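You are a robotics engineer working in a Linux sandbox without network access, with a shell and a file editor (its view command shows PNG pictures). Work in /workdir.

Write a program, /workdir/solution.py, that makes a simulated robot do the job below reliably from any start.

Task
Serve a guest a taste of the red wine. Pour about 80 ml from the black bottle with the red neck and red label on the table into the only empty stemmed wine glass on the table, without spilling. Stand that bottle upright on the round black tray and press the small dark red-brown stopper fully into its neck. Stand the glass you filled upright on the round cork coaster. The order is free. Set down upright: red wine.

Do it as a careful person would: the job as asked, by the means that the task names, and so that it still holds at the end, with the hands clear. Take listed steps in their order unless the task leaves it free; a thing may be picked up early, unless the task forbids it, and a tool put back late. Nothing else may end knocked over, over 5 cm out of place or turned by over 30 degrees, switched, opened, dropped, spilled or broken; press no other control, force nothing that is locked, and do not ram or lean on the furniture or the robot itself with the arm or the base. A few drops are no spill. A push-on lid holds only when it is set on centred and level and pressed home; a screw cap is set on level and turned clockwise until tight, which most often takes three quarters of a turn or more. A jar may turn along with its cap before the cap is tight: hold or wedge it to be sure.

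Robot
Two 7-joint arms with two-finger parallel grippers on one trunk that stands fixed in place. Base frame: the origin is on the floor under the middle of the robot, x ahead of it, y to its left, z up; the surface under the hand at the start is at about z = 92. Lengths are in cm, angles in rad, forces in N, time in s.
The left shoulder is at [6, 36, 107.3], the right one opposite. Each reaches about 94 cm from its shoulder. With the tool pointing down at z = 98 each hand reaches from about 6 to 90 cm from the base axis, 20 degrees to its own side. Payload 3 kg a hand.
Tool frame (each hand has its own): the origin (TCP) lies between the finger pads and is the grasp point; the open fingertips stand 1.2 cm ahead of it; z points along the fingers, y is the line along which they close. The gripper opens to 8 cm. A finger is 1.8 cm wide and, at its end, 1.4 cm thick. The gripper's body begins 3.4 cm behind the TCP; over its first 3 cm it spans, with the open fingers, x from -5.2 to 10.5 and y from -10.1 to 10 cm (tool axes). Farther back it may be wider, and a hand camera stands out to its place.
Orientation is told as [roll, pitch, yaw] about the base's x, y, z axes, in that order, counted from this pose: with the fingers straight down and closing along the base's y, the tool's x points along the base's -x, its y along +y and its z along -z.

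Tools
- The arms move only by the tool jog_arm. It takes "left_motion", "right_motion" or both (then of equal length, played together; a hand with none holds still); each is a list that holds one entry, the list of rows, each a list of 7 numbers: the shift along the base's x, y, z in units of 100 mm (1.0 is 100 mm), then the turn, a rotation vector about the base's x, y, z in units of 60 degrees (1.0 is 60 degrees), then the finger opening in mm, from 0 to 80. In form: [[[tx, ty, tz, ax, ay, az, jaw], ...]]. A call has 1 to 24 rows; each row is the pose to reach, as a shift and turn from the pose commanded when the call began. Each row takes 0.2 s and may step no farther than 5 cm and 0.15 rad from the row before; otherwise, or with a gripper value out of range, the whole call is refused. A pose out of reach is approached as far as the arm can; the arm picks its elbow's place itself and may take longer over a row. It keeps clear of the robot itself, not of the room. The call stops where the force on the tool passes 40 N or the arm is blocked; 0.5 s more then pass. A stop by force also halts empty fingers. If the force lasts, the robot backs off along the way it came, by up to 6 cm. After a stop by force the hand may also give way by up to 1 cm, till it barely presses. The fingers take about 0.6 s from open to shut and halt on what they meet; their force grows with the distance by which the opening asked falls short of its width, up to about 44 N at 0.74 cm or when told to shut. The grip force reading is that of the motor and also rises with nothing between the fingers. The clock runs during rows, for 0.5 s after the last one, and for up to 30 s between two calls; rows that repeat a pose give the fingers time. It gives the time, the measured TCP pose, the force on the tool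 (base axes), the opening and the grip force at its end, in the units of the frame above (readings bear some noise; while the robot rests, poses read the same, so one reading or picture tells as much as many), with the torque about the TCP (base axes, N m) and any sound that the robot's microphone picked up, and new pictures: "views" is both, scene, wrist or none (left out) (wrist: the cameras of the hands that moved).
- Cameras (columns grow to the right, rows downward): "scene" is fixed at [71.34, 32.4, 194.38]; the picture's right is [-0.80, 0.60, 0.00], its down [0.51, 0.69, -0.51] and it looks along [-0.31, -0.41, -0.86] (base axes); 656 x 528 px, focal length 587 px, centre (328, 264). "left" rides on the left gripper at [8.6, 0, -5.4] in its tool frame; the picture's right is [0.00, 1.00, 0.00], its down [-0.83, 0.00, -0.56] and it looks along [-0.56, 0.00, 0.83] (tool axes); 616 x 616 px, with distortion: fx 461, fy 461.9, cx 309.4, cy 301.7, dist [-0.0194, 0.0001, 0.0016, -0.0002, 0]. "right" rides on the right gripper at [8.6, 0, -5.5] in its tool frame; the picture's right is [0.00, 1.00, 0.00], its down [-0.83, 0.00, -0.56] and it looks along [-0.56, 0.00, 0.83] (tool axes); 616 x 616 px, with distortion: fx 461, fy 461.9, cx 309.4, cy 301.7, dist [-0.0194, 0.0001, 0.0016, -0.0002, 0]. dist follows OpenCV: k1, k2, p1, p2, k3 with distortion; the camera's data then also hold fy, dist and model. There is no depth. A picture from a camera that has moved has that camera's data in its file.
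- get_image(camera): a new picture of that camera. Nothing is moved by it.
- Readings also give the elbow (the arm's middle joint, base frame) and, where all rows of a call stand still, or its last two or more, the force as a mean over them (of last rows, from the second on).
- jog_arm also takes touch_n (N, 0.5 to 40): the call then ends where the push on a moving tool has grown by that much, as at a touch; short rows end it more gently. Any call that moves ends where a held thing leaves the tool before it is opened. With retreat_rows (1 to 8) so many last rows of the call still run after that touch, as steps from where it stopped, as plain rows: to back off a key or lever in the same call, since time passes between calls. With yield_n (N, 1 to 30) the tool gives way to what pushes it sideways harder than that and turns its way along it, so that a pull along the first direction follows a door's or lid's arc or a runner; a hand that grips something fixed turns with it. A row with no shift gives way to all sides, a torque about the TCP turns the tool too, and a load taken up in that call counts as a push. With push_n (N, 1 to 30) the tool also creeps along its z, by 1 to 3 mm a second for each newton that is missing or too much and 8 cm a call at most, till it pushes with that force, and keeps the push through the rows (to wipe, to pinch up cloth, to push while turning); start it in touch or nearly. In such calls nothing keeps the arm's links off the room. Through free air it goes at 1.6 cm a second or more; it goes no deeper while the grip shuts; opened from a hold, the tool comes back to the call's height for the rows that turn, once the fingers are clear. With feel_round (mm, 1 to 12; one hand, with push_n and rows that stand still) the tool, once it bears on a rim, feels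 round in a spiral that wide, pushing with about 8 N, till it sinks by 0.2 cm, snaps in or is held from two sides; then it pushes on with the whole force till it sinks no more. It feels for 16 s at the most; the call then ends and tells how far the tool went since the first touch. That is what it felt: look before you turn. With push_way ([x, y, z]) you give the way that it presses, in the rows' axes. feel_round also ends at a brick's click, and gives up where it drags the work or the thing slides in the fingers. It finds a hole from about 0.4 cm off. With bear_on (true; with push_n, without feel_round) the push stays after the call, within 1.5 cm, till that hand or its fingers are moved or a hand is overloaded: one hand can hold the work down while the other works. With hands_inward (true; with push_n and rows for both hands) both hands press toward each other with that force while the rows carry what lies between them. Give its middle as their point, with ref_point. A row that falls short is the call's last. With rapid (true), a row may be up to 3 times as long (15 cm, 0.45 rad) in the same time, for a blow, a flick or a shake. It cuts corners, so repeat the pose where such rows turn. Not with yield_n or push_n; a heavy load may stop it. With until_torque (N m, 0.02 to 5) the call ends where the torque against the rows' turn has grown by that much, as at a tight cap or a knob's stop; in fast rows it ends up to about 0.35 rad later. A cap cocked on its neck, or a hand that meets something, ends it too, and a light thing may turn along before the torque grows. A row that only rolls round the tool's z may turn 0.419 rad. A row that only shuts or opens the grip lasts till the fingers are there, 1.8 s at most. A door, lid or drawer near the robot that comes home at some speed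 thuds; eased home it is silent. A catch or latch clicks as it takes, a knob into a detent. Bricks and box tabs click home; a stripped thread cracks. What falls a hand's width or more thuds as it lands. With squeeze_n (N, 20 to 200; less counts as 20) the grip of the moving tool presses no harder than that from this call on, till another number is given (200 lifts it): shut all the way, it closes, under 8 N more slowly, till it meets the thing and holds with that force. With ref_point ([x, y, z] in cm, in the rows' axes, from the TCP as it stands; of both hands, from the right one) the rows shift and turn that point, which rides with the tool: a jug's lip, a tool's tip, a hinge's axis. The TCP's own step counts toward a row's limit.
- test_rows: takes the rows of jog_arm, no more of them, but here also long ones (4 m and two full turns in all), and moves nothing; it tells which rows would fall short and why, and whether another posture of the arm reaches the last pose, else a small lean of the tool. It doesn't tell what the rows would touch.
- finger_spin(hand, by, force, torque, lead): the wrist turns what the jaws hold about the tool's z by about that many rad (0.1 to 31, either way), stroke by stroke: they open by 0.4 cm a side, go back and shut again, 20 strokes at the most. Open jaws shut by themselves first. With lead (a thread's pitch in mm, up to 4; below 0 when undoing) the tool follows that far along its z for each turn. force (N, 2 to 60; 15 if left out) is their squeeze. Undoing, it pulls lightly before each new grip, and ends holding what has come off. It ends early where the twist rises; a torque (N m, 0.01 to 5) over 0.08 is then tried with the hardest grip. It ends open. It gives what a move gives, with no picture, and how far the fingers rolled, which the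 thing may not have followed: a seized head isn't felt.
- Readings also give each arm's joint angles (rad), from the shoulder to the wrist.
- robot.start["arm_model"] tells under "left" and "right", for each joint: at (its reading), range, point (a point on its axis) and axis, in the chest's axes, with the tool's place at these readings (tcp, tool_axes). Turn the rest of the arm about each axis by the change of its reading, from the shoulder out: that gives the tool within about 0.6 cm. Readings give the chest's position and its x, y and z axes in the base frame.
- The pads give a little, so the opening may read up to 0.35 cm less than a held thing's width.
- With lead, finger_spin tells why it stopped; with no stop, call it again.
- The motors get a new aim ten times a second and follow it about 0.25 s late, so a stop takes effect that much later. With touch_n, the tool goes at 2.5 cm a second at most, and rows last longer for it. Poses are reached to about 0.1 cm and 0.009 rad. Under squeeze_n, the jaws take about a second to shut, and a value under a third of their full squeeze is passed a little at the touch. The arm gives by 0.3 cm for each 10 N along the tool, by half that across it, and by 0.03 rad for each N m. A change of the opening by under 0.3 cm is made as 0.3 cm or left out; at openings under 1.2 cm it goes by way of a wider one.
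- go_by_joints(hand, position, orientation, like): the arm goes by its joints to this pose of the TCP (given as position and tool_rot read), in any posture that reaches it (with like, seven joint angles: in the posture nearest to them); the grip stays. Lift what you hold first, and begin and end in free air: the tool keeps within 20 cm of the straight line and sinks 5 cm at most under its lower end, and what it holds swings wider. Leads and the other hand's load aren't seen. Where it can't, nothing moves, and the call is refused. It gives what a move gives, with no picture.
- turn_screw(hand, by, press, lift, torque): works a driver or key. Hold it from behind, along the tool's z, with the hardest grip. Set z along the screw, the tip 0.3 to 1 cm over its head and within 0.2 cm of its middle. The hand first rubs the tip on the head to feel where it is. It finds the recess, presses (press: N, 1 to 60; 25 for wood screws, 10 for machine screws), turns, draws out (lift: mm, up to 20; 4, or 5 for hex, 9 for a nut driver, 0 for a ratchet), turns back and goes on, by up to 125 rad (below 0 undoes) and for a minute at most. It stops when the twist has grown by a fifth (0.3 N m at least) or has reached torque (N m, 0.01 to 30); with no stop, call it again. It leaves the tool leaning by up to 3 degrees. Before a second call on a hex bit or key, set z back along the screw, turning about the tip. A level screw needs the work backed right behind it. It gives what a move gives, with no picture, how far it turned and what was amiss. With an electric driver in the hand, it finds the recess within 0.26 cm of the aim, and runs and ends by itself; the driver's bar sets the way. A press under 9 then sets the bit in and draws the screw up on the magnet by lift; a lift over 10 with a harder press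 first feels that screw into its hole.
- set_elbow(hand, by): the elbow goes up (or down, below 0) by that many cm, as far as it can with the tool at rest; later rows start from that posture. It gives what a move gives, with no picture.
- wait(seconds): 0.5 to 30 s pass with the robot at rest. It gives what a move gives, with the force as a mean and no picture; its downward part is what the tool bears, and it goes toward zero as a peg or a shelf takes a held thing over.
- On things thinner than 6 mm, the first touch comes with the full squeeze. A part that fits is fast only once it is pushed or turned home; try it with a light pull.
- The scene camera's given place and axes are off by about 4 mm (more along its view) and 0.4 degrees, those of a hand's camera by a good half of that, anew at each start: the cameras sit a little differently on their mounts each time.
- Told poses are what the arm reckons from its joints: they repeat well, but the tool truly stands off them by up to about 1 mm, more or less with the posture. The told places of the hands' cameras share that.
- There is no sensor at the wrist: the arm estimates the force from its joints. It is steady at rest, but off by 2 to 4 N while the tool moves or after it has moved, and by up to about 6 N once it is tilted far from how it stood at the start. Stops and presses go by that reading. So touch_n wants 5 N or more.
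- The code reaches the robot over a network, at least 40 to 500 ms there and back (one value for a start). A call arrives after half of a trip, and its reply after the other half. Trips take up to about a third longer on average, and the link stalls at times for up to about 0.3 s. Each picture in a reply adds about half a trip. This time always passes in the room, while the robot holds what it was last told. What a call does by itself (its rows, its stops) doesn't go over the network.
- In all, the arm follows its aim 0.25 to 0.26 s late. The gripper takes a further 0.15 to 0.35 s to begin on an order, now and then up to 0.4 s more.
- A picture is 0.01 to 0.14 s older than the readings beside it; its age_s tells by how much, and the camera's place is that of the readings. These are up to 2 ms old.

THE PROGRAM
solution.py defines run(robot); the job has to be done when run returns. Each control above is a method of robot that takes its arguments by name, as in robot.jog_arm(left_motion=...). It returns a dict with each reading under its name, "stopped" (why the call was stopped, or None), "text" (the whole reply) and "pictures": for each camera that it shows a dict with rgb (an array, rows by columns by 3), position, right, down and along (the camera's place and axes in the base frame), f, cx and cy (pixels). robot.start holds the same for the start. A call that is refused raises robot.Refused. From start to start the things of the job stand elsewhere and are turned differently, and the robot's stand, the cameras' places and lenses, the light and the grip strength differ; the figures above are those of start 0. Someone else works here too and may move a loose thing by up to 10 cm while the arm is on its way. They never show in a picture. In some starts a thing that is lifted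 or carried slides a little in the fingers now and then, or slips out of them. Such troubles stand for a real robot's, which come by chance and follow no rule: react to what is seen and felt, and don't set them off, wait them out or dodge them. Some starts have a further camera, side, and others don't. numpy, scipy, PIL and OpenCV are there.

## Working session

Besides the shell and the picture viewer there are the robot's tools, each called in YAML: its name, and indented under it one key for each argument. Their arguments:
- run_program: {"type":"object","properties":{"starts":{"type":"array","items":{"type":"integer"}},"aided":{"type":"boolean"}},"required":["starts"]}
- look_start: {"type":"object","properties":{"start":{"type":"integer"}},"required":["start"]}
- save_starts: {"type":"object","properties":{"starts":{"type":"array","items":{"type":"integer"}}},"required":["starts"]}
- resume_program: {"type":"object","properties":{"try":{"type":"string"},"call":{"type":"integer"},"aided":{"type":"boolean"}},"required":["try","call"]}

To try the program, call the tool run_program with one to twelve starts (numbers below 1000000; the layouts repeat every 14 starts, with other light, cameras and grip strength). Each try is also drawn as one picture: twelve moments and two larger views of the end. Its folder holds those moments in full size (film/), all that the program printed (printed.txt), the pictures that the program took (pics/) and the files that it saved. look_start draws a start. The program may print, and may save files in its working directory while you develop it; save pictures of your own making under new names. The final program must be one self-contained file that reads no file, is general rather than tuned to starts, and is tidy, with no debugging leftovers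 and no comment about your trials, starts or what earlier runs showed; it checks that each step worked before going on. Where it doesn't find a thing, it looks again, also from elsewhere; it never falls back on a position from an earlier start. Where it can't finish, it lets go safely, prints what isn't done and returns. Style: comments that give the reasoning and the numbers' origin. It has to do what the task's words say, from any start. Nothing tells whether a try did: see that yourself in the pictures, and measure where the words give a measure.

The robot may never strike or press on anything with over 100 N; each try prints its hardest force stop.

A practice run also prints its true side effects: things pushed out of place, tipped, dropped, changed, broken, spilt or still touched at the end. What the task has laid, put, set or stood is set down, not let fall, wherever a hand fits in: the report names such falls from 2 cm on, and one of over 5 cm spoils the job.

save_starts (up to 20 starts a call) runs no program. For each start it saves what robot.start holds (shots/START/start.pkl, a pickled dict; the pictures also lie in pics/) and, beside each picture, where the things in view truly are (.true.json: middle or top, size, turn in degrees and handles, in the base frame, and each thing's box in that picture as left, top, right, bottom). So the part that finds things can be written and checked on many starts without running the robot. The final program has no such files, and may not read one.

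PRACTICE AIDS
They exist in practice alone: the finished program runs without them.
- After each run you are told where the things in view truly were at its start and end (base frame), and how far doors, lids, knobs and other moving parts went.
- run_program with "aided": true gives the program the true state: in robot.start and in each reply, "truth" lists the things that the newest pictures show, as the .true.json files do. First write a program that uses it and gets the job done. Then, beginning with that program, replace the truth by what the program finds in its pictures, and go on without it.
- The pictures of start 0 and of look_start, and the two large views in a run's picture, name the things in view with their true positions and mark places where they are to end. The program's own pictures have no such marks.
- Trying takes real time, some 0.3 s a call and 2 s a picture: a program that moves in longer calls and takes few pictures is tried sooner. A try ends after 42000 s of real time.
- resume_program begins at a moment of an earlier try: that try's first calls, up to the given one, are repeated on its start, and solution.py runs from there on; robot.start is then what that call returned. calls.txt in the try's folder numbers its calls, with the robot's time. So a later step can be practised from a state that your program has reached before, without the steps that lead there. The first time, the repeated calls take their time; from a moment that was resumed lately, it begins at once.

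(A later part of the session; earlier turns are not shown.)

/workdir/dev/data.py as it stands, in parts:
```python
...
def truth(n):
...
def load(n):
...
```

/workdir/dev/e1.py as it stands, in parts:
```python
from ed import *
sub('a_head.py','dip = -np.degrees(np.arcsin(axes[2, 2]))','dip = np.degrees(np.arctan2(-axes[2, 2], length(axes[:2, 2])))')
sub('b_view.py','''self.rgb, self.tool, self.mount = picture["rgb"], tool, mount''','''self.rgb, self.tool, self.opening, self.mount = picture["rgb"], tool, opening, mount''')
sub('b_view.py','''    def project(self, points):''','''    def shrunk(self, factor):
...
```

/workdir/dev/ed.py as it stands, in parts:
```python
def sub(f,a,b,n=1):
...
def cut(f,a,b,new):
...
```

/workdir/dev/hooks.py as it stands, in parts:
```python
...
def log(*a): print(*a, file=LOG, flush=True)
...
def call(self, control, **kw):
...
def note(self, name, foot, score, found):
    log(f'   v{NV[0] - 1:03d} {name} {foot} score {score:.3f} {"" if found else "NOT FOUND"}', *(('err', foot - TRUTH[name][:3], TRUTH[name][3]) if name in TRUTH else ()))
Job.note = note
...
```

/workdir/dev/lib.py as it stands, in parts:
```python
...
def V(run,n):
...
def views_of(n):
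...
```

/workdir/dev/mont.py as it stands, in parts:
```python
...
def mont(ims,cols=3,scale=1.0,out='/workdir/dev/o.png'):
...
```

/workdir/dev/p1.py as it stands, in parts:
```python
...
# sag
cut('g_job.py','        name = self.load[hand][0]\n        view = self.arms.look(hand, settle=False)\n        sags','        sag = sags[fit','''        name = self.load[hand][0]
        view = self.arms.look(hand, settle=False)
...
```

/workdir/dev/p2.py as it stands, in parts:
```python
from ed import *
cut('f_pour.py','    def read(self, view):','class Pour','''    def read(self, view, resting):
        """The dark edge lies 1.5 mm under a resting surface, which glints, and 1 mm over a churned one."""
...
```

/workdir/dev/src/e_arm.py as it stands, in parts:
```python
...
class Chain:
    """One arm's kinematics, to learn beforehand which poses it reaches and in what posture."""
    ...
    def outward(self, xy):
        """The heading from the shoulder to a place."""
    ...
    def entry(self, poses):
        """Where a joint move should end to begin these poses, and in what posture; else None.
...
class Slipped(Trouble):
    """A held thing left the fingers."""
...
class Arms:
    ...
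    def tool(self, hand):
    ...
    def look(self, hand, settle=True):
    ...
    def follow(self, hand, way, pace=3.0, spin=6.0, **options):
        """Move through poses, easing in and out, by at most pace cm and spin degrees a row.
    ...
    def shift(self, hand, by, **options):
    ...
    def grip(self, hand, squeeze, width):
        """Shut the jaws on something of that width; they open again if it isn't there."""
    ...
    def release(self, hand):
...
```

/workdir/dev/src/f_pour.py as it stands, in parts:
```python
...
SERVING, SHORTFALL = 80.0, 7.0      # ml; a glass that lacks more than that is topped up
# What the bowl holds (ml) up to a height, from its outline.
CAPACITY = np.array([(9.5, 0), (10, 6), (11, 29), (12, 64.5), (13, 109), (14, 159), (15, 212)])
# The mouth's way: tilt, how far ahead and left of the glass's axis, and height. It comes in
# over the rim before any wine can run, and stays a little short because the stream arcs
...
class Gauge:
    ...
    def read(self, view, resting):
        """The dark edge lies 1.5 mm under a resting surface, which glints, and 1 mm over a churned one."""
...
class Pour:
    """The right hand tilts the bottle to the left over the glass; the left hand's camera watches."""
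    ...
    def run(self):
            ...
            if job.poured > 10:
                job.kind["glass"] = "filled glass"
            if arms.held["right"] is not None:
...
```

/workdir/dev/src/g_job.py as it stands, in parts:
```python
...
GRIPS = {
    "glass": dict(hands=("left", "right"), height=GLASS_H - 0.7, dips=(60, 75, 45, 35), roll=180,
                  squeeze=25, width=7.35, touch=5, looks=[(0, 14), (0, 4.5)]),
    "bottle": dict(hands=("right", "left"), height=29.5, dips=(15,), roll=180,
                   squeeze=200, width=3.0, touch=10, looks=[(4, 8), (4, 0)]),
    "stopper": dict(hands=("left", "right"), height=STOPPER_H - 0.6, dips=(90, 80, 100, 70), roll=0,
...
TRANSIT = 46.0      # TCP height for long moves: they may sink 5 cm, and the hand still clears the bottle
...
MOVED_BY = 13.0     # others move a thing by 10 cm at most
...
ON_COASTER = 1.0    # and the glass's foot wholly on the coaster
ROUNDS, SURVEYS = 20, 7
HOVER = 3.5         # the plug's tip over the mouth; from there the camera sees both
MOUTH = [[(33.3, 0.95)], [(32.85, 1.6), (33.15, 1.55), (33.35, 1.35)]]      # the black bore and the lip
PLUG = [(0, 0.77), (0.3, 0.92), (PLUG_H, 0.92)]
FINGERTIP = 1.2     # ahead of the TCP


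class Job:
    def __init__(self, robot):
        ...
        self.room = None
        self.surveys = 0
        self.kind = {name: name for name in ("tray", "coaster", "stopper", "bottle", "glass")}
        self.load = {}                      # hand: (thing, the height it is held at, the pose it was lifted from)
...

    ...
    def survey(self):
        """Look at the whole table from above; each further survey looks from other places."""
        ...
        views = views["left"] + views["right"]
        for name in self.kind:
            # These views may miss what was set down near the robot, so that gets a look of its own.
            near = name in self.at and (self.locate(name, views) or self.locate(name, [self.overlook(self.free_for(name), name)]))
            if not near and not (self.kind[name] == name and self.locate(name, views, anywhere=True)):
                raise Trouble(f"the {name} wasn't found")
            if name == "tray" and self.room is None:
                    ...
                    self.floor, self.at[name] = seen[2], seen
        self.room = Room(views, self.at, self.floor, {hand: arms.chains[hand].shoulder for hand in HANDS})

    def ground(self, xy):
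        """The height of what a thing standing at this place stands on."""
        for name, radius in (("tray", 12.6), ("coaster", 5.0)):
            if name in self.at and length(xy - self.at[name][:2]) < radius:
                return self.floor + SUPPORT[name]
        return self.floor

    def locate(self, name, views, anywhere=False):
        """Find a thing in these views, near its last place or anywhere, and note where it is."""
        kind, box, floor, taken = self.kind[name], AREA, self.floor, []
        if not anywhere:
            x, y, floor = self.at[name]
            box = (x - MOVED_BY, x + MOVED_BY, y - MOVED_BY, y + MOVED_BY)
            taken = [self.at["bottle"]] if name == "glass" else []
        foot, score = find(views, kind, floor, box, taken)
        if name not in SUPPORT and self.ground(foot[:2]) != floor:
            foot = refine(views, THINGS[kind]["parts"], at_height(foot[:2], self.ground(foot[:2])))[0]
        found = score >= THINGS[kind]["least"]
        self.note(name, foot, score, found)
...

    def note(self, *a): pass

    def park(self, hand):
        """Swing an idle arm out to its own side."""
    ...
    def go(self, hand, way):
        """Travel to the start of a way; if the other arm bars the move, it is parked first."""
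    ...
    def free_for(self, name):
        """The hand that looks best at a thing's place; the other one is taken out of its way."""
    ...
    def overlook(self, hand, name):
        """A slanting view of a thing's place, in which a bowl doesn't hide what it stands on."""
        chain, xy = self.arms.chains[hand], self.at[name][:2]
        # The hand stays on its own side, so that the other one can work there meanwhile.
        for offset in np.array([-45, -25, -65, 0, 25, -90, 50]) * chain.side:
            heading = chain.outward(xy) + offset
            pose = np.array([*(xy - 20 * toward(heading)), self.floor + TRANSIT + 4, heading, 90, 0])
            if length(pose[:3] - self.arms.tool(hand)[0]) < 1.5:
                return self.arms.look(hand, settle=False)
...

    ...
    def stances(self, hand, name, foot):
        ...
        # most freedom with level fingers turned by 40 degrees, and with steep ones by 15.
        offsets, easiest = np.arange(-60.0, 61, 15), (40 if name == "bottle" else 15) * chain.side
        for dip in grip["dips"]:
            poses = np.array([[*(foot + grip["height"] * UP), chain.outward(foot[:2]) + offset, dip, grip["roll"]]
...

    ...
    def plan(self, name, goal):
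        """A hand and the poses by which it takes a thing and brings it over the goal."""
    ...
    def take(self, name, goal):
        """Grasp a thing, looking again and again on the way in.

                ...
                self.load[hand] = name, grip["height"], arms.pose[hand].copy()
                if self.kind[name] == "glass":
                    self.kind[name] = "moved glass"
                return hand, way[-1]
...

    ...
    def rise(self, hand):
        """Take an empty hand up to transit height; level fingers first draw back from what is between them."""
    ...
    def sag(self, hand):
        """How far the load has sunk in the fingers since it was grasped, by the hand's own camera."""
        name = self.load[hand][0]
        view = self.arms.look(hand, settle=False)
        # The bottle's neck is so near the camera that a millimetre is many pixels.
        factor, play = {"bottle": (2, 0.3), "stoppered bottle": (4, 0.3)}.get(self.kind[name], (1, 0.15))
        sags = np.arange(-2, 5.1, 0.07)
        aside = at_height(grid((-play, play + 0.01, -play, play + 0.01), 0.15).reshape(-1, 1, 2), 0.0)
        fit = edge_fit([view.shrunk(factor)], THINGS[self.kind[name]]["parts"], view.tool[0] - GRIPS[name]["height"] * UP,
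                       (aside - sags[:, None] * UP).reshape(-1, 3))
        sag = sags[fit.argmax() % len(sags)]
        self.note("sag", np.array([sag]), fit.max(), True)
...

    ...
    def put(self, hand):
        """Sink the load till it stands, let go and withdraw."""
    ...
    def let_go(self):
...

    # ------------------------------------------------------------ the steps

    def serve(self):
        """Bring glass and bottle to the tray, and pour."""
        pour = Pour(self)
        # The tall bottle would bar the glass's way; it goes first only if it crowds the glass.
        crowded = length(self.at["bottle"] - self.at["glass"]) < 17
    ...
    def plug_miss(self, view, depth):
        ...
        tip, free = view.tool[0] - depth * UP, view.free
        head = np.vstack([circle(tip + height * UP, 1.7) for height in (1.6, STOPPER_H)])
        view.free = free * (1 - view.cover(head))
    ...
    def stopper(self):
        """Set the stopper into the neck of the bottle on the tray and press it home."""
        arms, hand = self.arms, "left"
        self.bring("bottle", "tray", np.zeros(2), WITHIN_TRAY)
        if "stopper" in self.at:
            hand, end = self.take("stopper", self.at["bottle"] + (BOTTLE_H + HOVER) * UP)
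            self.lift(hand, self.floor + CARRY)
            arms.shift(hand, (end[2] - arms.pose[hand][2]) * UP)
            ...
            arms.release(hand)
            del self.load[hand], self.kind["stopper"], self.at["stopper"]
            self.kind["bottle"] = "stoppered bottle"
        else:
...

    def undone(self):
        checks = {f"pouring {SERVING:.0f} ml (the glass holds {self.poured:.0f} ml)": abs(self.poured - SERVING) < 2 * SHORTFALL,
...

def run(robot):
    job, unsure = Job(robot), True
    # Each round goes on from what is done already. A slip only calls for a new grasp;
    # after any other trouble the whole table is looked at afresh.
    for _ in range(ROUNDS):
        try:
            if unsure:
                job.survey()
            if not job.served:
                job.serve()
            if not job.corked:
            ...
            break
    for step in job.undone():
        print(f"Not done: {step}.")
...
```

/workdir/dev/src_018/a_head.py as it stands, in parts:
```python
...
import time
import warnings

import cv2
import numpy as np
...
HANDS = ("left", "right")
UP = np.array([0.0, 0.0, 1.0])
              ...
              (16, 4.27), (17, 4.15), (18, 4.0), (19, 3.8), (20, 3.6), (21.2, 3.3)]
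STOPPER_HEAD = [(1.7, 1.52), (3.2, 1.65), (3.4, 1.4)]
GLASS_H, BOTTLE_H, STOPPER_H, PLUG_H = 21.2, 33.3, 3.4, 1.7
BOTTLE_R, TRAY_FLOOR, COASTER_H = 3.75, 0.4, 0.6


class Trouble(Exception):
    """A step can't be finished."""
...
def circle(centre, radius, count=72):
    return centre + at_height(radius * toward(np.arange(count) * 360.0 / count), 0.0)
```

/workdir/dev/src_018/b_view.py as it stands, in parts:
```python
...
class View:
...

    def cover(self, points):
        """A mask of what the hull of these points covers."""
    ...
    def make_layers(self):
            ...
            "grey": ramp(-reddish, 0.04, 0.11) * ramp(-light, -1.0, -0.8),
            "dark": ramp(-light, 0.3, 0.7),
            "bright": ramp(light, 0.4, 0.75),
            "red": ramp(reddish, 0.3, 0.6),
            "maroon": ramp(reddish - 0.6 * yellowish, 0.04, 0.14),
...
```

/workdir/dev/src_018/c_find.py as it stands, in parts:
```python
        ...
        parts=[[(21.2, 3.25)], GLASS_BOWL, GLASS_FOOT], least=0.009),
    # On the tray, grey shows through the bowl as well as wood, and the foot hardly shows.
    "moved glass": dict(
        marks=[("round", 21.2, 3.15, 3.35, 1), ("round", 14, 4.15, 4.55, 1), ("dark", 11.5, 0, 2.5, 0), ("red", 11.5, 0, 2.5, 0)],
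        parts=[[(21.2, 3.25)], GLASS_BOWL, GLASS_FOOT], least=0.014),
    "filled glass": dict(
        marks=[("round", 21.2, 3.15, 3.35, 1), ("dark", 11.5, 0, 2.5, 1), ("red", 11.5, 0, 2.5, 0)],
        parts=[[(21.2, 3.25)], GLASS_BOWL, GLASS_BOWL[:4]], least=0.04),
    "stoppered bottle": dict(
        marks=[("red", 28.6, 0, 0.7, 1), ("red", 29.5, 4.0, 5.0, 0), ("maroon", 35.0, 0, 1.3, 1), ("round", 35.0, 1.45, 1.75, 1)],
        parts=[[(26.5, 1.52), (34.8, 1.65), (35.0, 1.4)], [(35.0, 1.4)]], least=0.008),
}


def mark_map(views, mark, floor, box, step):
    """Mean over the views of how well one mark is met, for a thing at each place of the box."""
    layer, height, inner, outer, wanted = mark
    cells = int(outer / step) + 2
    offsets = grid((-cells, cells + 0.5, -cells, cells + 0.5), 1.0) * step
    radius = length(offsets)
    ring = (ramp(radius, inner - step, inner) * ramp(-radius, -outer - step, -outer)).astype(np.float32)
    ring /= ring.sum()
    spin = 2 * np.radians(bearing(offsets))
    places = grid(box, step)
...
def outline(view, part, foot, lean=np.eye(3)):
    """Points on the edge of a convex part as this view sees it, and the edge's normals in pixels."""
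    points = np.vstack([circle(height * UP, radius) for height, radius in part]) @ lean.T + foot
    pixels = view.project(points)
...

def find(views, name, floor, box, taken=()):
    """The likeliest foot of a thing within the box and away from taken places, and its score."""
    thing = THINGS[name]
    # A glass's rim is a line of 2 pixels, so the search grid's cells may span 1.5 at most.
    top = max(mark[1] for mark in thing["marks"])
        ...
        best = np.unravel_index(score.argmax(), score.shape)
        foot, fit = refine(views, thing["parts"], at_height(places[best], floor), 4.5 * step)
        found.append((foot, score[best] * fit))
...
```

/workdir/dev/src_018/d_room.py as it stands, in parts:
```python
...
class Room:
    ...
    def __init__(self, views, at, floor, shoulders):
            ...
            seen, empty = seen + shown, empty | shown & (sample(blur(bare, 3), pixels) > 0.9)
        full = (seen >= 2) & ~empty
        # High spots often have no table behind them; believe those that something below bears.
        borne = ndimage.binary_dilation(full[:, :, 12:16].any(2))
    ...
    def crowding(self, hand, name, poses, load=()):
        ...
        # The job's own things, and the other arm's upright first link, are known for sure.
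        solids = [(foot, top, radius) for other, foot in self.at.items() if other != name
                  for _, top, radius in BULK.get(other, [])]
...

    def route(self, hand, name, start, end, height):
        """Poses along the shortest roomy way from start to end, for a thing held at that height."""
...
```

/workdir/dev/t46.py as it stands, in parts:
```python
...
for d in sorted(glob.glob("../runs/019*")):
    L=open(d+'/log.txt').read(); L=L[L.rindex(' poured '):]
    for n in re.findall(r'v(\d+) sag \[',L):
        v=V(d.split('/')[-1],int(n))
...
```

```bash
cd /workdir/dev && cat > p3.py <<'EOF'
from ed import *
# ---- shapes
sub('a_head.py','STOPPER_HEAD = [(1.7, 1.52), (3.2, 1.65), (3.4, 1.4)]\n','''STOPPER_HEAD = [(1.7, 1.52), (3.2, 1.65), (3.4, 1.4)]
PLUG = [(0, 0.77), (0.3, 0.92), (1.7, 0.92)]
''')
sub('a_head.py','BOTTLE_R, TRAY_FLOOR, COASTER_H = 3.75, 0.4, 0.6\n','''BOTTLE_R, TRAY_FLOOR, COASTER_H = 3.75, 0.4, 0.6
# What the bowl holds (ml) up to a height, from its outline.
CAPACITY = np.array([(9.5, 0), (10, 6), (11, 29), (12, 64.5), (13, 109), (14, 159), (15, 212)])
''')
cut('f_pour.py','# What the bowl holds',"# The mouth's way",'')
sub('g_job.py','PLUG = [(0, 0.77), (0.3, 0.92), (PLUG_H, 0.92)]\n','')
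sub('a_head.py','''    return centre + at_height(radius * toward(np.arange(count) * 360.0 / count), 0.0)
''','''    return centre + at_height(radius * toward(np.arange(count) * 360.0 / count), 0.0)


def rings(part):
    """Points on the surface of a round part that stands at the origin."""
    return np.vstack([circle(height * UP, radius) for height, radius in part])
''')
sub('c_find.py','np.vstack([circle(height * UP, radius) for height, radius in part]) @ lean.T + foot','rings(part) @ lean.T + foot')
sub('g_job.py','head = np.vstack([circle(tip + height * UP, 1.7) for height in (1.6, STOPPER_H)])','head = tip + rings([(1.6, 1.7), (STOPPER_H, 1.7)])')
# ---- layers
sub('b_view.py','''            "dark": ramp(-light, 0.3, 0.7),
''','''            "dark": ramp(-light, 0.3, 0.7),
            "dim": ramp(-light, -0.35, 0.1),
''')
sub('b_view.py','''            "red": ramp(''','''            "cork": ramp(light, 0.3, 0.6) * ramp(yellowish, -0.12, -0.02),
            "red": ramp(''')
sub('b_view.py','''    def cover(self, points):''','''    def ray(self, pixel):
        """The direction in which a pixel looks, of length 1 along the camera's axis."""
        slope = (pixel - self.centre) / self.focal
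        return np.append(slope / (1 + self.dist[0] * slope @ slope), 1) @ self.axes

    def cover(self, points):''')
# ---- things as dicts
cut('c_find.py','''    # On the tray, grey shows''','def mark_map','''}
# On the tray, grey shows through the bowl as well as wood, and the foot hardly shows.
MOVED_GLASS = dict(
    marks=[("round", 21.2, 3.15, 3.35, 1), ("round", 14, 4.15, 4.55, 1), ("dark", 11.5, 0, 2.5, 0), ("red", 11.5, 0, 2.5, 0)],
    parts=THINGS["glass"]["parts"], least=0.014)
STOPPERED_BOTTLE = dict(
    marks=[("red", 28.6, 0, 0.7, 1), ("red", 29.5, 4.0, 5.0, 0), ("maroon", 35.0, 0, 1.3, 1), ("round", 35.0, 1.45, 1.75, 1)],
    parts=[[(26.5, 1.52), (34.8, 1.65), (35.0, 1.4)], [(35.0, 1.4)]], least=0.008)
# How the stopper may come to rest: the tilt of its axis, and the height of its head's middle.
RESTS = {0: 2.55, 67: 1.8, 90: 1.62, 180: 0.85}


def filled_glass(amount):
    """The glass with that much wine in it, whose surface shows as a dim disc and hides the foot."""
    level = np.interp(amount, *CAPACITY.T[::-1])
    radius = np.interp(level, *np.transpose(GLASS_BOWL))
    return dict(marks=[("round", 21.2, 3.15, 3.35, 1), ("round", level, radius - 0.2, radius + 0.2, 1),
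                       ("dim", level, 0, 0.8 * radius, 1), ("red", level, 0, 0.8 * radius, 0)],
                parts=[[(21.2, 3.25)], GLASS_BOWL], least=0.022)


''')
sub('c_find.py','def find(views, name, floor, box, taken=()):','def find(views, thing, floor, box, taken=()):')
sub('c_find.py','    thing = THINGS[name]\n','')
s=open('src/c_find.py').read()+'''

def rest_fit(view, middle, tilt, heading):
    """How well a view shows the maroon head with its middle there, and the light plug where it then lies."""
    lean = turn([0, 0, np.radians(heading)]) @ turn([0, np.radians(tilt), 0])
    head, plug = (view.cover((rings(part) - RESTS[0] * UP) @ lean.T + middle) for part in (STOPPER_HEAD, PLUG))
    near = view.cover(middle + rings([(-1, 3.3), (1, 3.3)])) * view.free > 0
    head, plug, maroon, cork = head[near], plug[near], view.layer("maroon")[near], view.layer("cork")[near]
    if (view.eye - middle) @ lean[:, 2] > 0:
        plug = plug * (1 - head)
    else:
        head = head * (1 - plug)
    # Overlap by union. The allowance keeps a plug that is hidden, and rightly unseen, from counting as a miss.
    allowance = 0.03 * head.sum() + 1
    return np.prod([(np.minimum(drawn, seen).sum() + allowance) / (np.maximum(drawn, seen).sum() + allowance)
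                    for drawn, seen in ((head, maroon), (plug, cork * (1 - maroon)))])


def find_rest(views, ground, place, reach):
    """The stopper within reach of a place, however it lies: score, foot, tilt, and the heading of its head."""
    found = [(0.0, place, 0, 0)]
    for view in views:
        patches = (view.layer("maroon") * view.free > 0.5).astype(np.uint8)
        stats, centres = cv2.connectedComponentsWithStats(patches)[2:]
        for area, ray in zip(stats[1:, cv2.CC_STAT_AREA], map(view.ray, centres[1:])):
            depth = (view.eye[2] - place[2] - 1.7) / max(-ray[2], 0.01)
            xy = (view.eye + depth * ray)[:2]
            # The head covers 5 to 10 square cm, by the side that it shows.
            if length(xy - place[:2]) > reach or not 3 < area * depth ** 2 / view.focal.prod() < 15:
                continue
            for tilt, height in RESTS.items():
                middle = view.eye + ray * (ground(xy) + height - view.eye[2]) / ray[2]
                found += [(rest_fit(view, middle, tilt, heading), middle - height * UP, tilt, heading)
                          for heading in range(0, 360 if tilt % 180 else 1, 10)]
    return max(found, key=lambda item: item[0])
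'''
open('src/c_find.py','w').write(s)
sub('g_job.py','''self.kind = {name: name for name in ("tray", "coaster", "stopper", "bottle", "glass")}''','''self.sought = dict(THINGS)          # how each thing looks by now''')
sub('g_job.py','kind, box, floor, taken = self.kind[name], AREA','thing, box, floor, taken = self.sought[name], AREA')
sub('g_job.py','find(views, kind, floor','find(views, thing, floor')
sub('g_job.py','refine(views, THINGS[kind]["parts"]','refine(views, thing["parts"]')
sub('g_job.py','THINGS[kind]["least"]','thing["least"]')
sub('g_job.py','''                if self.kind[name] == "glass":
                    self.kind[name] = "moved glass"''','''                if self.sought[name] is THINGS["glass"]:
                    self.sought[name] = MOVED_GLASS''')
cut('g_job.py','        name = self.load[hand][0]\n        view = self.arms.look(hand, settle=False)','        sag = sags[fit','''        name = self.load[hand][0]
        view, height = self.arms.look(hand, settle=False), GRIPS[name]["height"]
        # The bottle's neck is so near the camera that its edges are sought in a coarser picture.
        factor, play = (3, 0.3) if name == "bottle" else (1, 0.15)
        sags = np.arange(-1.5, BULK[name][-1][1] - height + FINGERTIP, 0.07)
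        aside = at_height(grid((-play, play + 0.01, -play, play + 0.01), 0.15).reshape(-1, 1, 2), 0.0)
        fit = edge_fit([view.shrunk(factor)], self.sought[name]["parts"], view.tool[0] - height * UP,
                       (aside - sags[:, None] * UP).reshape(-1, 3))
''')
sub('g_job.py','self.kind["stopper"], self.at','self.sought["stopper"], self.at')
sub('g_job.py','self.kind["bottle"] = "stoppered bottle"','self.sought["bottle"] = STOPPERED_BOTTLE')
sub('f_pour.py','job.kind["glass"] = "filled glass"','job.sought["glass"] = filled_glass(job.poured)')
EOF
python3 p3.py && cat > t49.py <<'EOF'
from lib import *
import re,time
g=lambda xy:92.
for n in (68,69,70,71,72):
    v=V('018_start14',n); t=time.process_time(); print(n,find_rest([v],g,np.array([32,12,92.]),99),time.process_time()-t)
for d in sorted(glob.glob('../runs/01[89]*')):
    L=open(d+'/log.txt').read(); o=[]
    for n in re.findall(r'v(\d+) stopper',L)[1:3]:
        v=V(d.split('/')[-1],int(n)); r=find_rest([v],g,v.truth['stopper'][:3],15); o.append(f'{r[0]:.2f} {r[2]} {length(r[1]-v.truth["stopper"][:3]):.2f}')
    print(d[-11:],o)
EOF
python3 t49.py
cat > t34.py <<'EOF'
from lib import *
import re
E={}
for d in sorted(glob.glob('../runs/01[789]*')):
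    L=open(d+'/log.txt').read()
    for n in re.findall(r'v(\d+) sag',L):
        v=V(d.split('/')[-1],int(n)); dip=pose_of(*v.tool)[4]
        name='bottle' if abs(dip-15)<3 else 'glass' if v.opening>6 else 'stopper'
        if name!='bottle': continue
        kind=name
        if name=='bottle' and 'proud' in L[:L.index(f'v{n} sag')]: kind='stoppered bottle'
        true=v.tool[0][2]-GRIPS[name]['height']-v.truth[name][2]
        sags = np.arange(-1.5, 6.7, 0.07); row=[true]
        for f,a in ((2,.3),(3,.3),(4,.3)):
            w=v.shrunk(f)
            aside = at_height(grid((-a, a+.01, -a, a+.01), 0.15).reshape(-1, 1, 2), 0.0)
            fit = edge_fit([w], THINGS.get(kind,STOPPERED_BOTTLE)['parts'], v.tool[0] - GRIPS[name]['height'] * UP,(aside - sags[:, None] * UP).reshape(-1, 3)).reshape(-1,len(sags)).max(0)
            b=sags[fit.argmax()]; row+=[b-true,fit[np.abs(sags-true)>.7].max()/fit[np.abs(sags-true)<=.7].max()]
        E.setdefault(kind,[]).append(row)
for k,r in E.items():
    r=np.array(r); print(k,len(r),'maxerr',np.abs(r[:,1::2]).max(0),'worst ratio',r[:,2::2].max(0),'mean ratio',r[:,2::2].mean(0)); print(r[(np.abs(r[:,0])>.5)|(r[:,4]>.85)])
EOF
python3 t34.py
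```

```text
68 (np.float32(0.6863653), array([34.59, 11.9 , 92.  ]), 67, 0) 0.38572785899999995
69 (np.float32(0.692702), array([34.54, 12.03, 92.  ]), 67, 0) 0.11816703699999997
70 (np.float32(0.7137757), array([34.84, 11.96, 92.  ]), 67, 0) 0.12316702700000004
71 (np.float32(0.6425145), array([34.78, 12.01, 92.  ]), 67, 0) 0.20308260899999997
72 (np.float32(0.38083264), array([34.64, 10.84, 92.  ]), 90, 340) 0.11524856400000005
bottle 65 maxerr [0.34 0.34 0.44] worst ratio [0.81 0.89 0.98] mean ratio [0.71 0.8  0.88]
[[ 0.23 -0.26  0.78 -0.26  0.85 -0.19  0.88]
 [ 0.34 -0.23  0.72 -0.23  0.85 -0.3   0.91]
 [ 0.05 -0.22  0.75 -0.15  0.87 -0.15  0.95]
 [ 0.14 -0.1   0.81 -0.1   0.88 -0.1   0.95]
 [ 4.75 -0.16  0.77 -0.16  0.87 -0.16  0.92]
 [ 0.52 -0.2   0.71 -0.13  0.81  0.15  0.84]
 [-0.03  0.    0.76  0.    0.87  0.07  0.98]
 [ 0.03 -0.13  0.77  0.08  0.88  0.08  0.95]
 [ 0.01 -0.04  0.78  0.03  0.87  0.31  0.91]
 [ 0.03 -0.2   0.78 -0.13  0.89 -0.13  0.96]
 [ 0.09 -0.19  0.72 -0.19  0.87  0.16  0.93]
 [ 0.17 -0.34  0.76 -0.34  0.86 -0.34  0.92]]
stoppered bottle 37 maxerr [0.27 0.22 0.21] worst ratio [0.88 0.83 0.85] mean ratio [0.75 0.72 0.74]
[[ 2.42 -0.14  0.68 -0.21  0.79 -0.21  0.8 ]]Traceback (most recent call last):
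  File "/workdir/dev/t49.py", line 9, in <module>
    v=V(d.split('/')[-1],int(n)); r=find_rest([v],g,v.truth['stopper'][:3],15); o.append(f'{r[0]:.2f} {r[2]} {length(r[1]-v.truth["stopper"][:3]):.2f}')
                                                    ~~~~~~~^^^^^^^^^^^
KeyError: 'stopper'
```

```bash
cd /workdir/dev && sed -i 's/factor, play = (3, 0.3)/factor, play = (2, 0.3)/' src/g_job.py && cat > t49.py <<'EOF'
from lib import *
import re,time
g=lambda xy:92.
for d in sorted(glob.glob('../runs/01[89]*')):
    L=open(d+'/log.txt').read(); o=[]; T=data.truth(int(d.split('start')[1]))['stopper']; T=at_height(T,92.)
    for n in re.findall(r'v(\d+) stopper',L)[1:4]+[2]:
        v=V(d.split('/')[-1],int(n)); r=find_rest([v],g,T,15); o.append(f'{r[0]:.2f} {r[2]} {length(r[1]-T):.2f}')
    # false finds anywhere
    fs=[]
    for n in range(2,7):
        v=V(d.split('/')[-1],n); v.layer('red'); v.free=v.free*(1-v.cover(T+rings([(0,3),(4,3)]))); r=find_rest([v],g,T,120); fs.append((round(float(r[0]),2),r[2],*r[1][:2].round()))
    print(d[-11:],o,'false',np.array(max(fs)))
EOF
time python3 t49.py
```

```text
018_start14 ['0.60 0 0.39', '0.00 0 0.00', '0.89 0 0.11', '0.91 0 0.37'] false [ 0.6  0.  74.   1. ]
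018_start15 ['0.90 0 0.09', '0.94 0 0.06', '0.73 0 0.01', '0.89 0 0.36'] false [  0.48   0.    72.   -14.  ]
018_start16 ['0.90 0 0.08', '0.93 0 0.04', '0.96 0 0.04', '0.90 0 0.20'] false [  0.54  67.    81.   -46.  ]
018_start17 ['0.91 0 0.06', '0.94 0 0.01', '0.96 0 0.02', '0.91 0 0.39'] false [  0.44   0.    91.   -29.  ]
018_start19 ['0.90 0 0.06', '0.93 0 0.02', '0.96 0 0.01', '0.91 0 0.15'] false [  0.3   0.   86.  -20. ]
018_start20 ['0.88 0 0.13', '0.92 0 0.05', '0.75 0 0.05', '0.90 0 0.45'] false [  0.42  90.    89.   -12.  ]
018_start21 ['0.89 0 0.17', '0.93 0 0.08', '0.82 0 0.03', '0.77 0 0.04'] false [  0.42   0.    88.   -32.  ]
018_start22 ['0.87 0 0.10', '0.92 0 0.05', '0.71 0 0.06', '0.88 0 0.46'] false [  0.52  90.    89.   -13.  ]
018_start23 ['0.87 0 0.22', '0.93 0 0.10', '0.95 0 0.05', '0.90 0 0.47'] false [  0.53   0.    85.   -14.  ]
018_start25 ['0.91 0 0.14', '0.93 0 0.03', '0.95 0 0.07', '0.91 0 0.07'] false [  0.43  90.    95.   -13.  ]
018_start26 ['0.88 0 0.14', '0.93 0 0.05', '0.95 0 0.04', '0.90 0 0.30'] false [ 0.58 90.   57.   -8.  ]
/018_start4 ['0.89 0 0.10', '0.93 0 0.07', '0.71 0 0.02', '0.91 0 0.46'] false [  0.42  90.    89.   -13.  ]
/019_start0 ['0.92 0 0.34'] false [ 0.61 90.   70.   -7.  ]
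/019_start1 ['0.86 0 0.07', '0.92 0 0.02', '0.70 0 0.06', '0.91 0 0.19'] false [  0.49   0.    72.   -14.  ]
019_start11 ['0.91 0 0.49'] false [  0.43   0.    81.   -21.  ]
019_start12 ['0.89 0 0.10', '0.93 0 0.06', '0.95 0 0.02', '0.92 0 0.32'] false [ 0.57 90.   57.   -8.  ]
/019_start2 ['0.90 0 0.33', '0.94 0 0.14', '0.96 0 0.08', '0.91 0 0.54'] false [  0.61  67.    80.   -45.  ]
/019_start3 ['0.91 0 0.16', '0.94 0 0.08', '0.96 0 0.02', '0.92 0 0.13'] false [  0.45   0.    90.   -30.  ]
/019_start7 ['0.88 0 0.09', '0.92 0 0.05', '0.82 0 0.07', '0.83 0 0.22'] false [  0.43   0.    87.   -32.  ]
/019_start9 ['0.91 0 0.21'] false [  0.5   0.   85.  -14. ]
real	0m20.402s
user	0m19.231s
sys	0m1.295s
```

```bash
cd /workdir/dev && cat > t50.py <<'EOF'
from lib import *
ims=[]
g=lambda xy:92.
for n in (68,69,70,71):
    v=V('018_start14',n); s,foot,tilt,heading=find_rest([v],g,np.array([32,12,92.]),20)
    middle=foot+RESTS[tilt]*UP
    lean = turn([0, 0, np.radians(heading)]) @ turn([0, np.radians(tilt), 0])
    head, plug = (v.cover((rings(part) - RESTS[0] * UP) @ lean.T + middle) for part in (STOPPER_HEAD, PLUG))
    u=v.project(middle).astype(int); r=int(4*461/length(v.eye-middle))
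    c=lambda a:cv2.resize((a[u[1]-r:u[1]+r,u[0]-r:u[0]+r]*255).astype(np.uint8),(300,300),interpolation=cv2.INTER_NEAREST)
    ims+=[c(np.dstack([v.layer('maroon'),head,0*head])),c(np.dstack([v.layer('cork')*(1-v.layer('maroon')),plug*(1-head),0*head]))]
mont(ims,4)
EOF
python3 t50.py
```

```text
(no output)
```

View /workdir/dev/o.png

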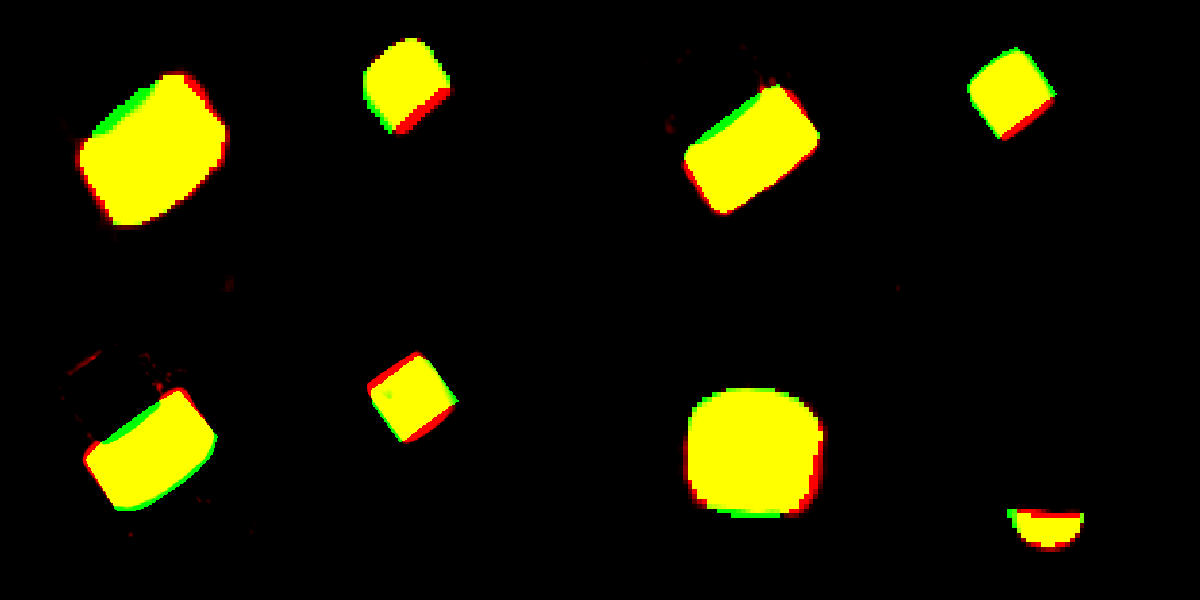

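```bash
cd /workdir/dev && cat > p4.py <<'EOF'
from ed import *
sub('c_find.py','''def find_rest(views, ground, place, reach):
    """The stopper within reach of a place, however it lies: score, foot, tilt, and the heading of its head."""
''','''def find_rest(views, ground, place, reach, bottle):
    """The stopper within reach of a place, however it lies: score, foot, tilt, and the heading of its head."""
''')
sub('c_find.py','''        patches = (view.layer("maroon") * view.free > 0.5).astype(np.uint8)
''','''        red_bottle = view.cover(bottle + rings([(0, 4.3), (23, 4.3), (BOTTLE_H + 1, 2.2)]))
        patches = (view.layer("maroon") * view.free * (1 - red_bottle) > 0.5).astype(np.uint8)
''')
sub('d_room.py','''        full = (seen >= 2) & ~empty
''','''        self.bare = ndimage.binary_erosion(empty[:, :, 0], iterations=4)
        full = (seen >= 2) & ~empty
''')
cut('d_room.py','        solids = [(foot, top, radius)','        lack = ','''        solids = [(foot, top, 0, radius) for other, foot in self.at.items() if other != name
                  for _, top, radius in BULK.get(other, [])]
        solids += [(place, 35, 0, 8.0) for other, place in self.shoulders.items() if other != hand]
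        if name == "stopper":               # only for it does a hand go as low as the tray's rim
            solids.append((self.at["tray"], 2.4, 13.6, 0.9))
        to_known = np.min([np.maximum(np.abs(length(centres[..., :2] - foot[:2]) - ring) - radius, centres[..., 2] - foot[2] - top)
                           for foot, top, ring, radius in solids], 0) - radii
''')
sub('d_room.py','''    def route(self''','''    def sites(self):
        """Places of bare table round the tray."""
        distance = length(self.cells - self.at["tray"][:2])
        clear = self.bare & (distance > 21) & (distance < 36) & (length(self.cells - self.at["coaster"][:2]) > 11)
        return self.cells[::3, ::3][clear[::3, ::3]]

    def route(self''')
sub('g_job.py','self.surveys = 0\n','self.surveys, self.unsure = 0, True\n')
cut('g_job.py','        for name in self.kind:\n','                raise Trouble(f"the {name} wasn\'t found")','''        for name in self.sought:
            if not self.seek(name, views):
''')
sub('g_job.py','''hand in HANDS})

''','''hand in HANDS})
        self.unsure = False

    def seek(self, name, views):
        """Find a thing near its last place or, if it still looks as it did at first, anywhere."""
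        if name in self.at:
            if self.locate(name, views):
                return True
            # The survey's views may miss what was set down near the robot.
            own = self.overlook(self.free_for(name), name)
            if self.locate(name, [own]) or name == "stopper" and self.rest_of_stopper([own, *views], 50):
                return True
        return self.sought[name] is THINGS[name] and self.locate(name, views, anywhere=True)

''')
sub('g_job.py','''    def note(self, *a): pass
''','''    def rest_of_stopper(self, views, reach):
        """Find the stopper however it lies, and note where. Returns its tilt and heading, or None."""
        score, foot, *rest = find_rest(views, self.ground, self.at["stopper"], reach, self.at["bottle"])
        self.note("rest", np.append(foot, rest), score, score > 0.45)
        if score < 0.45:                    # a true fit gives 0.65 or more
            return None
        self.at["stopper"] = foot
        return rest

    def note(self, *a): pass
''')
cut('g_job.py','        # The hand stays on its own side','            if length(pose[:3] - self.arms.tool(hand)[0]) < 1.5','''        # The hand stays on its own side, so that the other one can work there meanwhile.
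        for offset, distance in product((-45, -25, -65, 0, 25, -90, 50), (20, 28)):
            heading = chain.outward(xy) + offset * chain.side
            pose = np.array([*(xy - distance * toward(heading)), self.floor + TRANSIT + 4, heading, 90, 0])
''')
sub('a_head.py','import warnings\n','import warnings\nfrom itertools import product\n')
sub('g_job.py','''        offsets, easiest = np.arange(-60.0, 61, 15), (40 if name == "bottle" else 15) * chain.side
''','''        offsets = np.arange(-90.0, 91, 15) if name == "stopper" else np.arange(-60.0, 61, 15)
        easiest = (40 if name == "bottle" else 15) * chain.side
''')
sub('g_job.py','''    # ------------------------------------------------------------ the steps
''','''    # ------------------------------------------------------------ a fallen stopper

    def plan_site(self, hand, dip):
        """The way down to a roomy spot where the hand, at that dip, can set the stopper."""
        chain, sites = self.arms.chains[hand], self.room.sites()
        poses = np.array([[*xy, self.floor + RESTS[0], chain.outward(xy) + offset * chain.side, dip, 180]
                          for xy, offset in product(sites, (-15, 15, 45))]).reshape(-1, 6)
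        if len(poses):
            costs = self.room.crowding(hand, "stopper", poses) + length(poses[:, :2] - self.at["stopper"][:2]) / 15
            for pose in poses[np.argsort(costs)[:min(80, (costs < 12).sum())]]:
                way = [pose + [0, 0, TRANSIT - RESTS[0], 0, 0, 0], pose + [0, 0, 2, 0, 0, 0]]
                if chain.entry(way):
                    return way
        return None

    def plan_tipping(self, tilt, heading):
        """A hand, its way down to take the lying stopper across its head, and its way on to a site.

        Near the table the hand can swing from a dip of 112 to one of 31 degrees, which rights
        a stopper whose head points to the camera's side. Any lesser swing at least moves it
        to where there is room for the whole one.
        """
        sides = [(heading, tilt), (heading + 180, -tilt)] if tilt < 180 else [(turned, tilt) for turned in range(0, 360, 45)]
        plans = []
        for hand, (facing, swing), dip in product(HANDS, sides, (112, 100, 90, 75)):
            grasp = np.array([*(self.at["stopper"] + LYING_GRIP * UP), facing, dip, 180])
            last = np.clip(dip - swing, 31, 112)
            cost = self.room.crowding(hand, "stopper", grasp[None])[0] + abs(dip - swing - last) / 3 + abs(dip - 90) / 20
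            plans.append((cost, hand, grasp, last))
        for cost, hand, grasp, last in sorted(plans, key=lambda plan: plan[0]):
            way = [np.array([*grasp[:2], self.floor + height, grasp[3], 90, 180]) for height in (TRANSIT, 14)]
            way += [grasp + [0, 0, 5, 0, 0, 0], grasp]
            onward = cost < 70 and self.arms.chains[hand].entry(way) and self.plan_site(hand, last)
            if onward:
                return hand, way, onward
        raise Trouble("no hand can get at the fallen stopper")

    def tip_up(self, tilt, heading):
        """Turn the lying stopper toward upright, unless a close look belies its pose. Returns a new view of it."""
        arms = self.arms
        hand, way, onward = self.plan_tipping(tilt, heading)
        self.park(other_hand(hand))
        self.go(hand, way)
        arms.follow(hand, way[1:2])
        view = arms.look(hand)
        rest = self.rest_of_stopper([view], MOVED_BY)
        off, turned = self.at["stopper"][:2] - way[1][:2], (rest[1] - heading + 180) % 360 - 180 if rest else 0
        if not rest or rest[0] != tilt or length(off) > 2.5 or abs(turned) > 20:
            self.rise(hand)
            return view
        if arms.follow(hand, way[2:] + np.array([*off, 0, turned, 0, 0]), pace=1.0, touch_n=7):
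            raise Trouble("the hand met something on its way round the stopper")
        arms.grip(hand, 200, GRIPS["stopper"]["width"])
        self.load[hand] = "stopper", RESTS[0], arms.pose[hand].copy()
        arms.follow(hand, way[2::-1])
        self.go(hand, onward)
        arms.follow(hand, onward[1:])
        self.put(hand)
        return arms.look(hand)

    def stand_stopper(self):
        """See that the stopper stands on its plug. From 19 degrees of lean on, it rights itself."""
        view = self.overlook(self.free_for("stopper"), "stopper")
        for _ in range(8):
            rest = self.rest_of_stopper([view], 25)
            if rest is None or rest[0] == 0:
                return
            view = self.tip_up(*rest)
        raise Trouble("the stopper doesn't stay upright")

    # ------------------------------------------------------------ the steps
''')
sub('g_job.py','FINGERTIP = 1.2     # ahead of the TCP\n','FINGERTIP = 1.2     # ahead of the TCP\nLYING_GRIP = 1.8    # TCP height at a fallen stopper; the tilted fingertips then clear the table by 3 mm\n')
sub('g_job.py','''        if "stopper" in self.at:
            hand, end''','''        if "stopper" in self.at:
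            self.stand_stopper()
            hand, end''')
sub('g_job.py','''        pour = Pour(self)
''','''        if self.served:
            return
        pour = Pour(self)
''')
sub('g_job.py','''        arms, hand = self.arms, "left"
''','''        if self.corked:
            return
        arms, hand = self.arms, "left"
''')
sub('g_job.py','''    def undone(self):''','''    def persist(self, step):
        """Try a step till it is done; each round goes on from what is done already. Returns whether it is."""
        last_survey = self.surveys + SURVEYS
        for _ in range(ROUNDS):
            try:
                if self.unsure:
                    self.survey()
                step()
                return True
            except Trouble as trouble:
                print(f"Trouble: {trouble}.")
                # A slip only calls for a new grasp; after any other trouble the table is looked at afresh.
                self.unsure = not isinstance(trouble, Slipped)
                if self.unsure and self.grasp is not None:
                    self.failed.append(self.grasp)
            self.let_go()
            if self.surveys >= last_survey:
                break
        return False

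    def undone(self):''')
cut('g_job.py','def run(robot):','    for step in job.undone():','''def run(robot):
    job = Job(robot)
    try:
        if job.persist(job.serve):
            if not job.persist(job.stopper):
                job.sought.pop("stopper", None)         # the guest gets the glass all the same
            job.persist(job.deliver)
    except Trouble as trouble:
        print(f"Stopping, because {trouble}.")
''')
sub('g_job.py','ROUNDS, SURVEYS = 20, 7\n','ROUNDS, SURVEYS = 12, 5     # the most that one step may take\n')
EOF
python3 p4.py && python3 - <<'EOF'
s=open('/workdir/dev/hooks.py').read()
s=s.replace("""*(('err', foot - TRUTH[name][:3], TRUTH[name][3]) if name in TRUTH else ()))""","""*(('err', foot - TRUTH[name][:3], TRUTH[name][3]) if name in TRUTH else ('true', TRUTH.get('stopper')) if name == 'rest' else ()))""")
open('/workdir/dev/hooks.py','w').write(s)
EOF
cat > z4.py <<'EOF'

# lay the stopper down in random ways and have it stood up again
def knock(self, rng):
    arms = self.arms
    hand, end = self.take('stopper', self.at['stopper'])
    arms.shift(hand, 7 * UP)
    p = arms.pose[hand].copy()
    way = self.at['tray'][:2] - p[:2]
    by = rng.uniform(-5, 5, 2) + way * rng.choice([0, 0, .2, .6])
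    axis = toward(rng.uniform(0, 360)); angle = rng.uniform(25, 40)
    arms.shift(hand, at_height(by, rng.uniform(1, 6)))
    arms.call('jog_arm', **{hand + '_motion': [[[0, 0, 0, *map(float, axis * angle * k / 6 / 60), 0, 0] for k in range(1, 7)]]})
    arms.release(hand); arms.call('wait', seconds=2)
    arms.call('jog_arm', **{hand + '_motion': [[[0, 0, 0, *map(float, -axis * angle * k / 6 / 60), 0, 80] for k in range(1, 7)]]})
    arms.held[hand] = None
    log('KNOCKED')
    raise Slipped('test')
_stopper = Job.stopper
def stopper(self):
    rng = self.__dict__.setdefault('rng', np.random.default_rng(int(abs(self.at['tray'].sum()) * 1000)))
    if self.__dict__.setdefault('knocks', 0) < 3:
        self.stand_stopper()
        self.knocks += 1
        knock(self, rng)
    _stopper(self)
Job.stopper = stopper
def norun(self): self.job.dry = True
Pour.run = norun
Job.deliver = lambda self: None
EOF
./build.sh z4.py && cat > t51.py <<'EOF'
from lib import *
import time,types
s=pickle.load(open('../shots/0/start.pkl','rb'))
for n in (0,7,9,12):
    W,T=views_of(n)
    j=Job.__new__(Job); j.at=T; j.floor=92.; j.arms=types.SimpleNamespace(chains={h:Chain(s,h) for h in HANDS})
    j.room=Room(W,T,92.,{h:j.arms.chains[h].shoulder for h in HANDS})
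    T['bottle']=T['tray']+[-1,-6,.4]; T['glass']=T['tray']+[1,7.6,.4]; home=T['stopper']
    print(n,len(j.room.sites()))
    for off in ([0,0,0],[8,-8,0],T['tray']-home+[-7,0,.4]):
      for tilt,hd in ((67,0),(90,90),(90,180),(67,270),(180,0)):
        T['stopper']=home+off; t=time.process_time()
        try: h,w,o=j.plan_tipping(tilt,hd); print(' ',tilt,hd,h,w[-1].round(),o[-1].round(),'%.1fs'%(time.process_time()-t))
        except Trouble as e: print(' ',tilt,hd,T['stopper'],e,'%.1fs'%(time.process_time()-t))
EOF
python3 t51.py
```

```text
Traceback (most recent call last):
  File "/workdir/dev/t51.py", line 5, in <module>
    W,T=views_of(n)
        ~~~~~~~~^^^
  File "/workdir/dev/lib.py", line 16, in views_of
    D,T=data.load(n); M={}; W=[]
        ~~~~~~~~~^^^
  File "/workdir/dev/data.py", line 9, in load
    d = glob.glob(f'/workdir/runs/00[67]_start{n}')[0]
        ~~~~~~~~~~~~~~~~~~~~~~~~~~~~~~~~~~~~~~~~~~~^^^
IndexError: list index out of range
```

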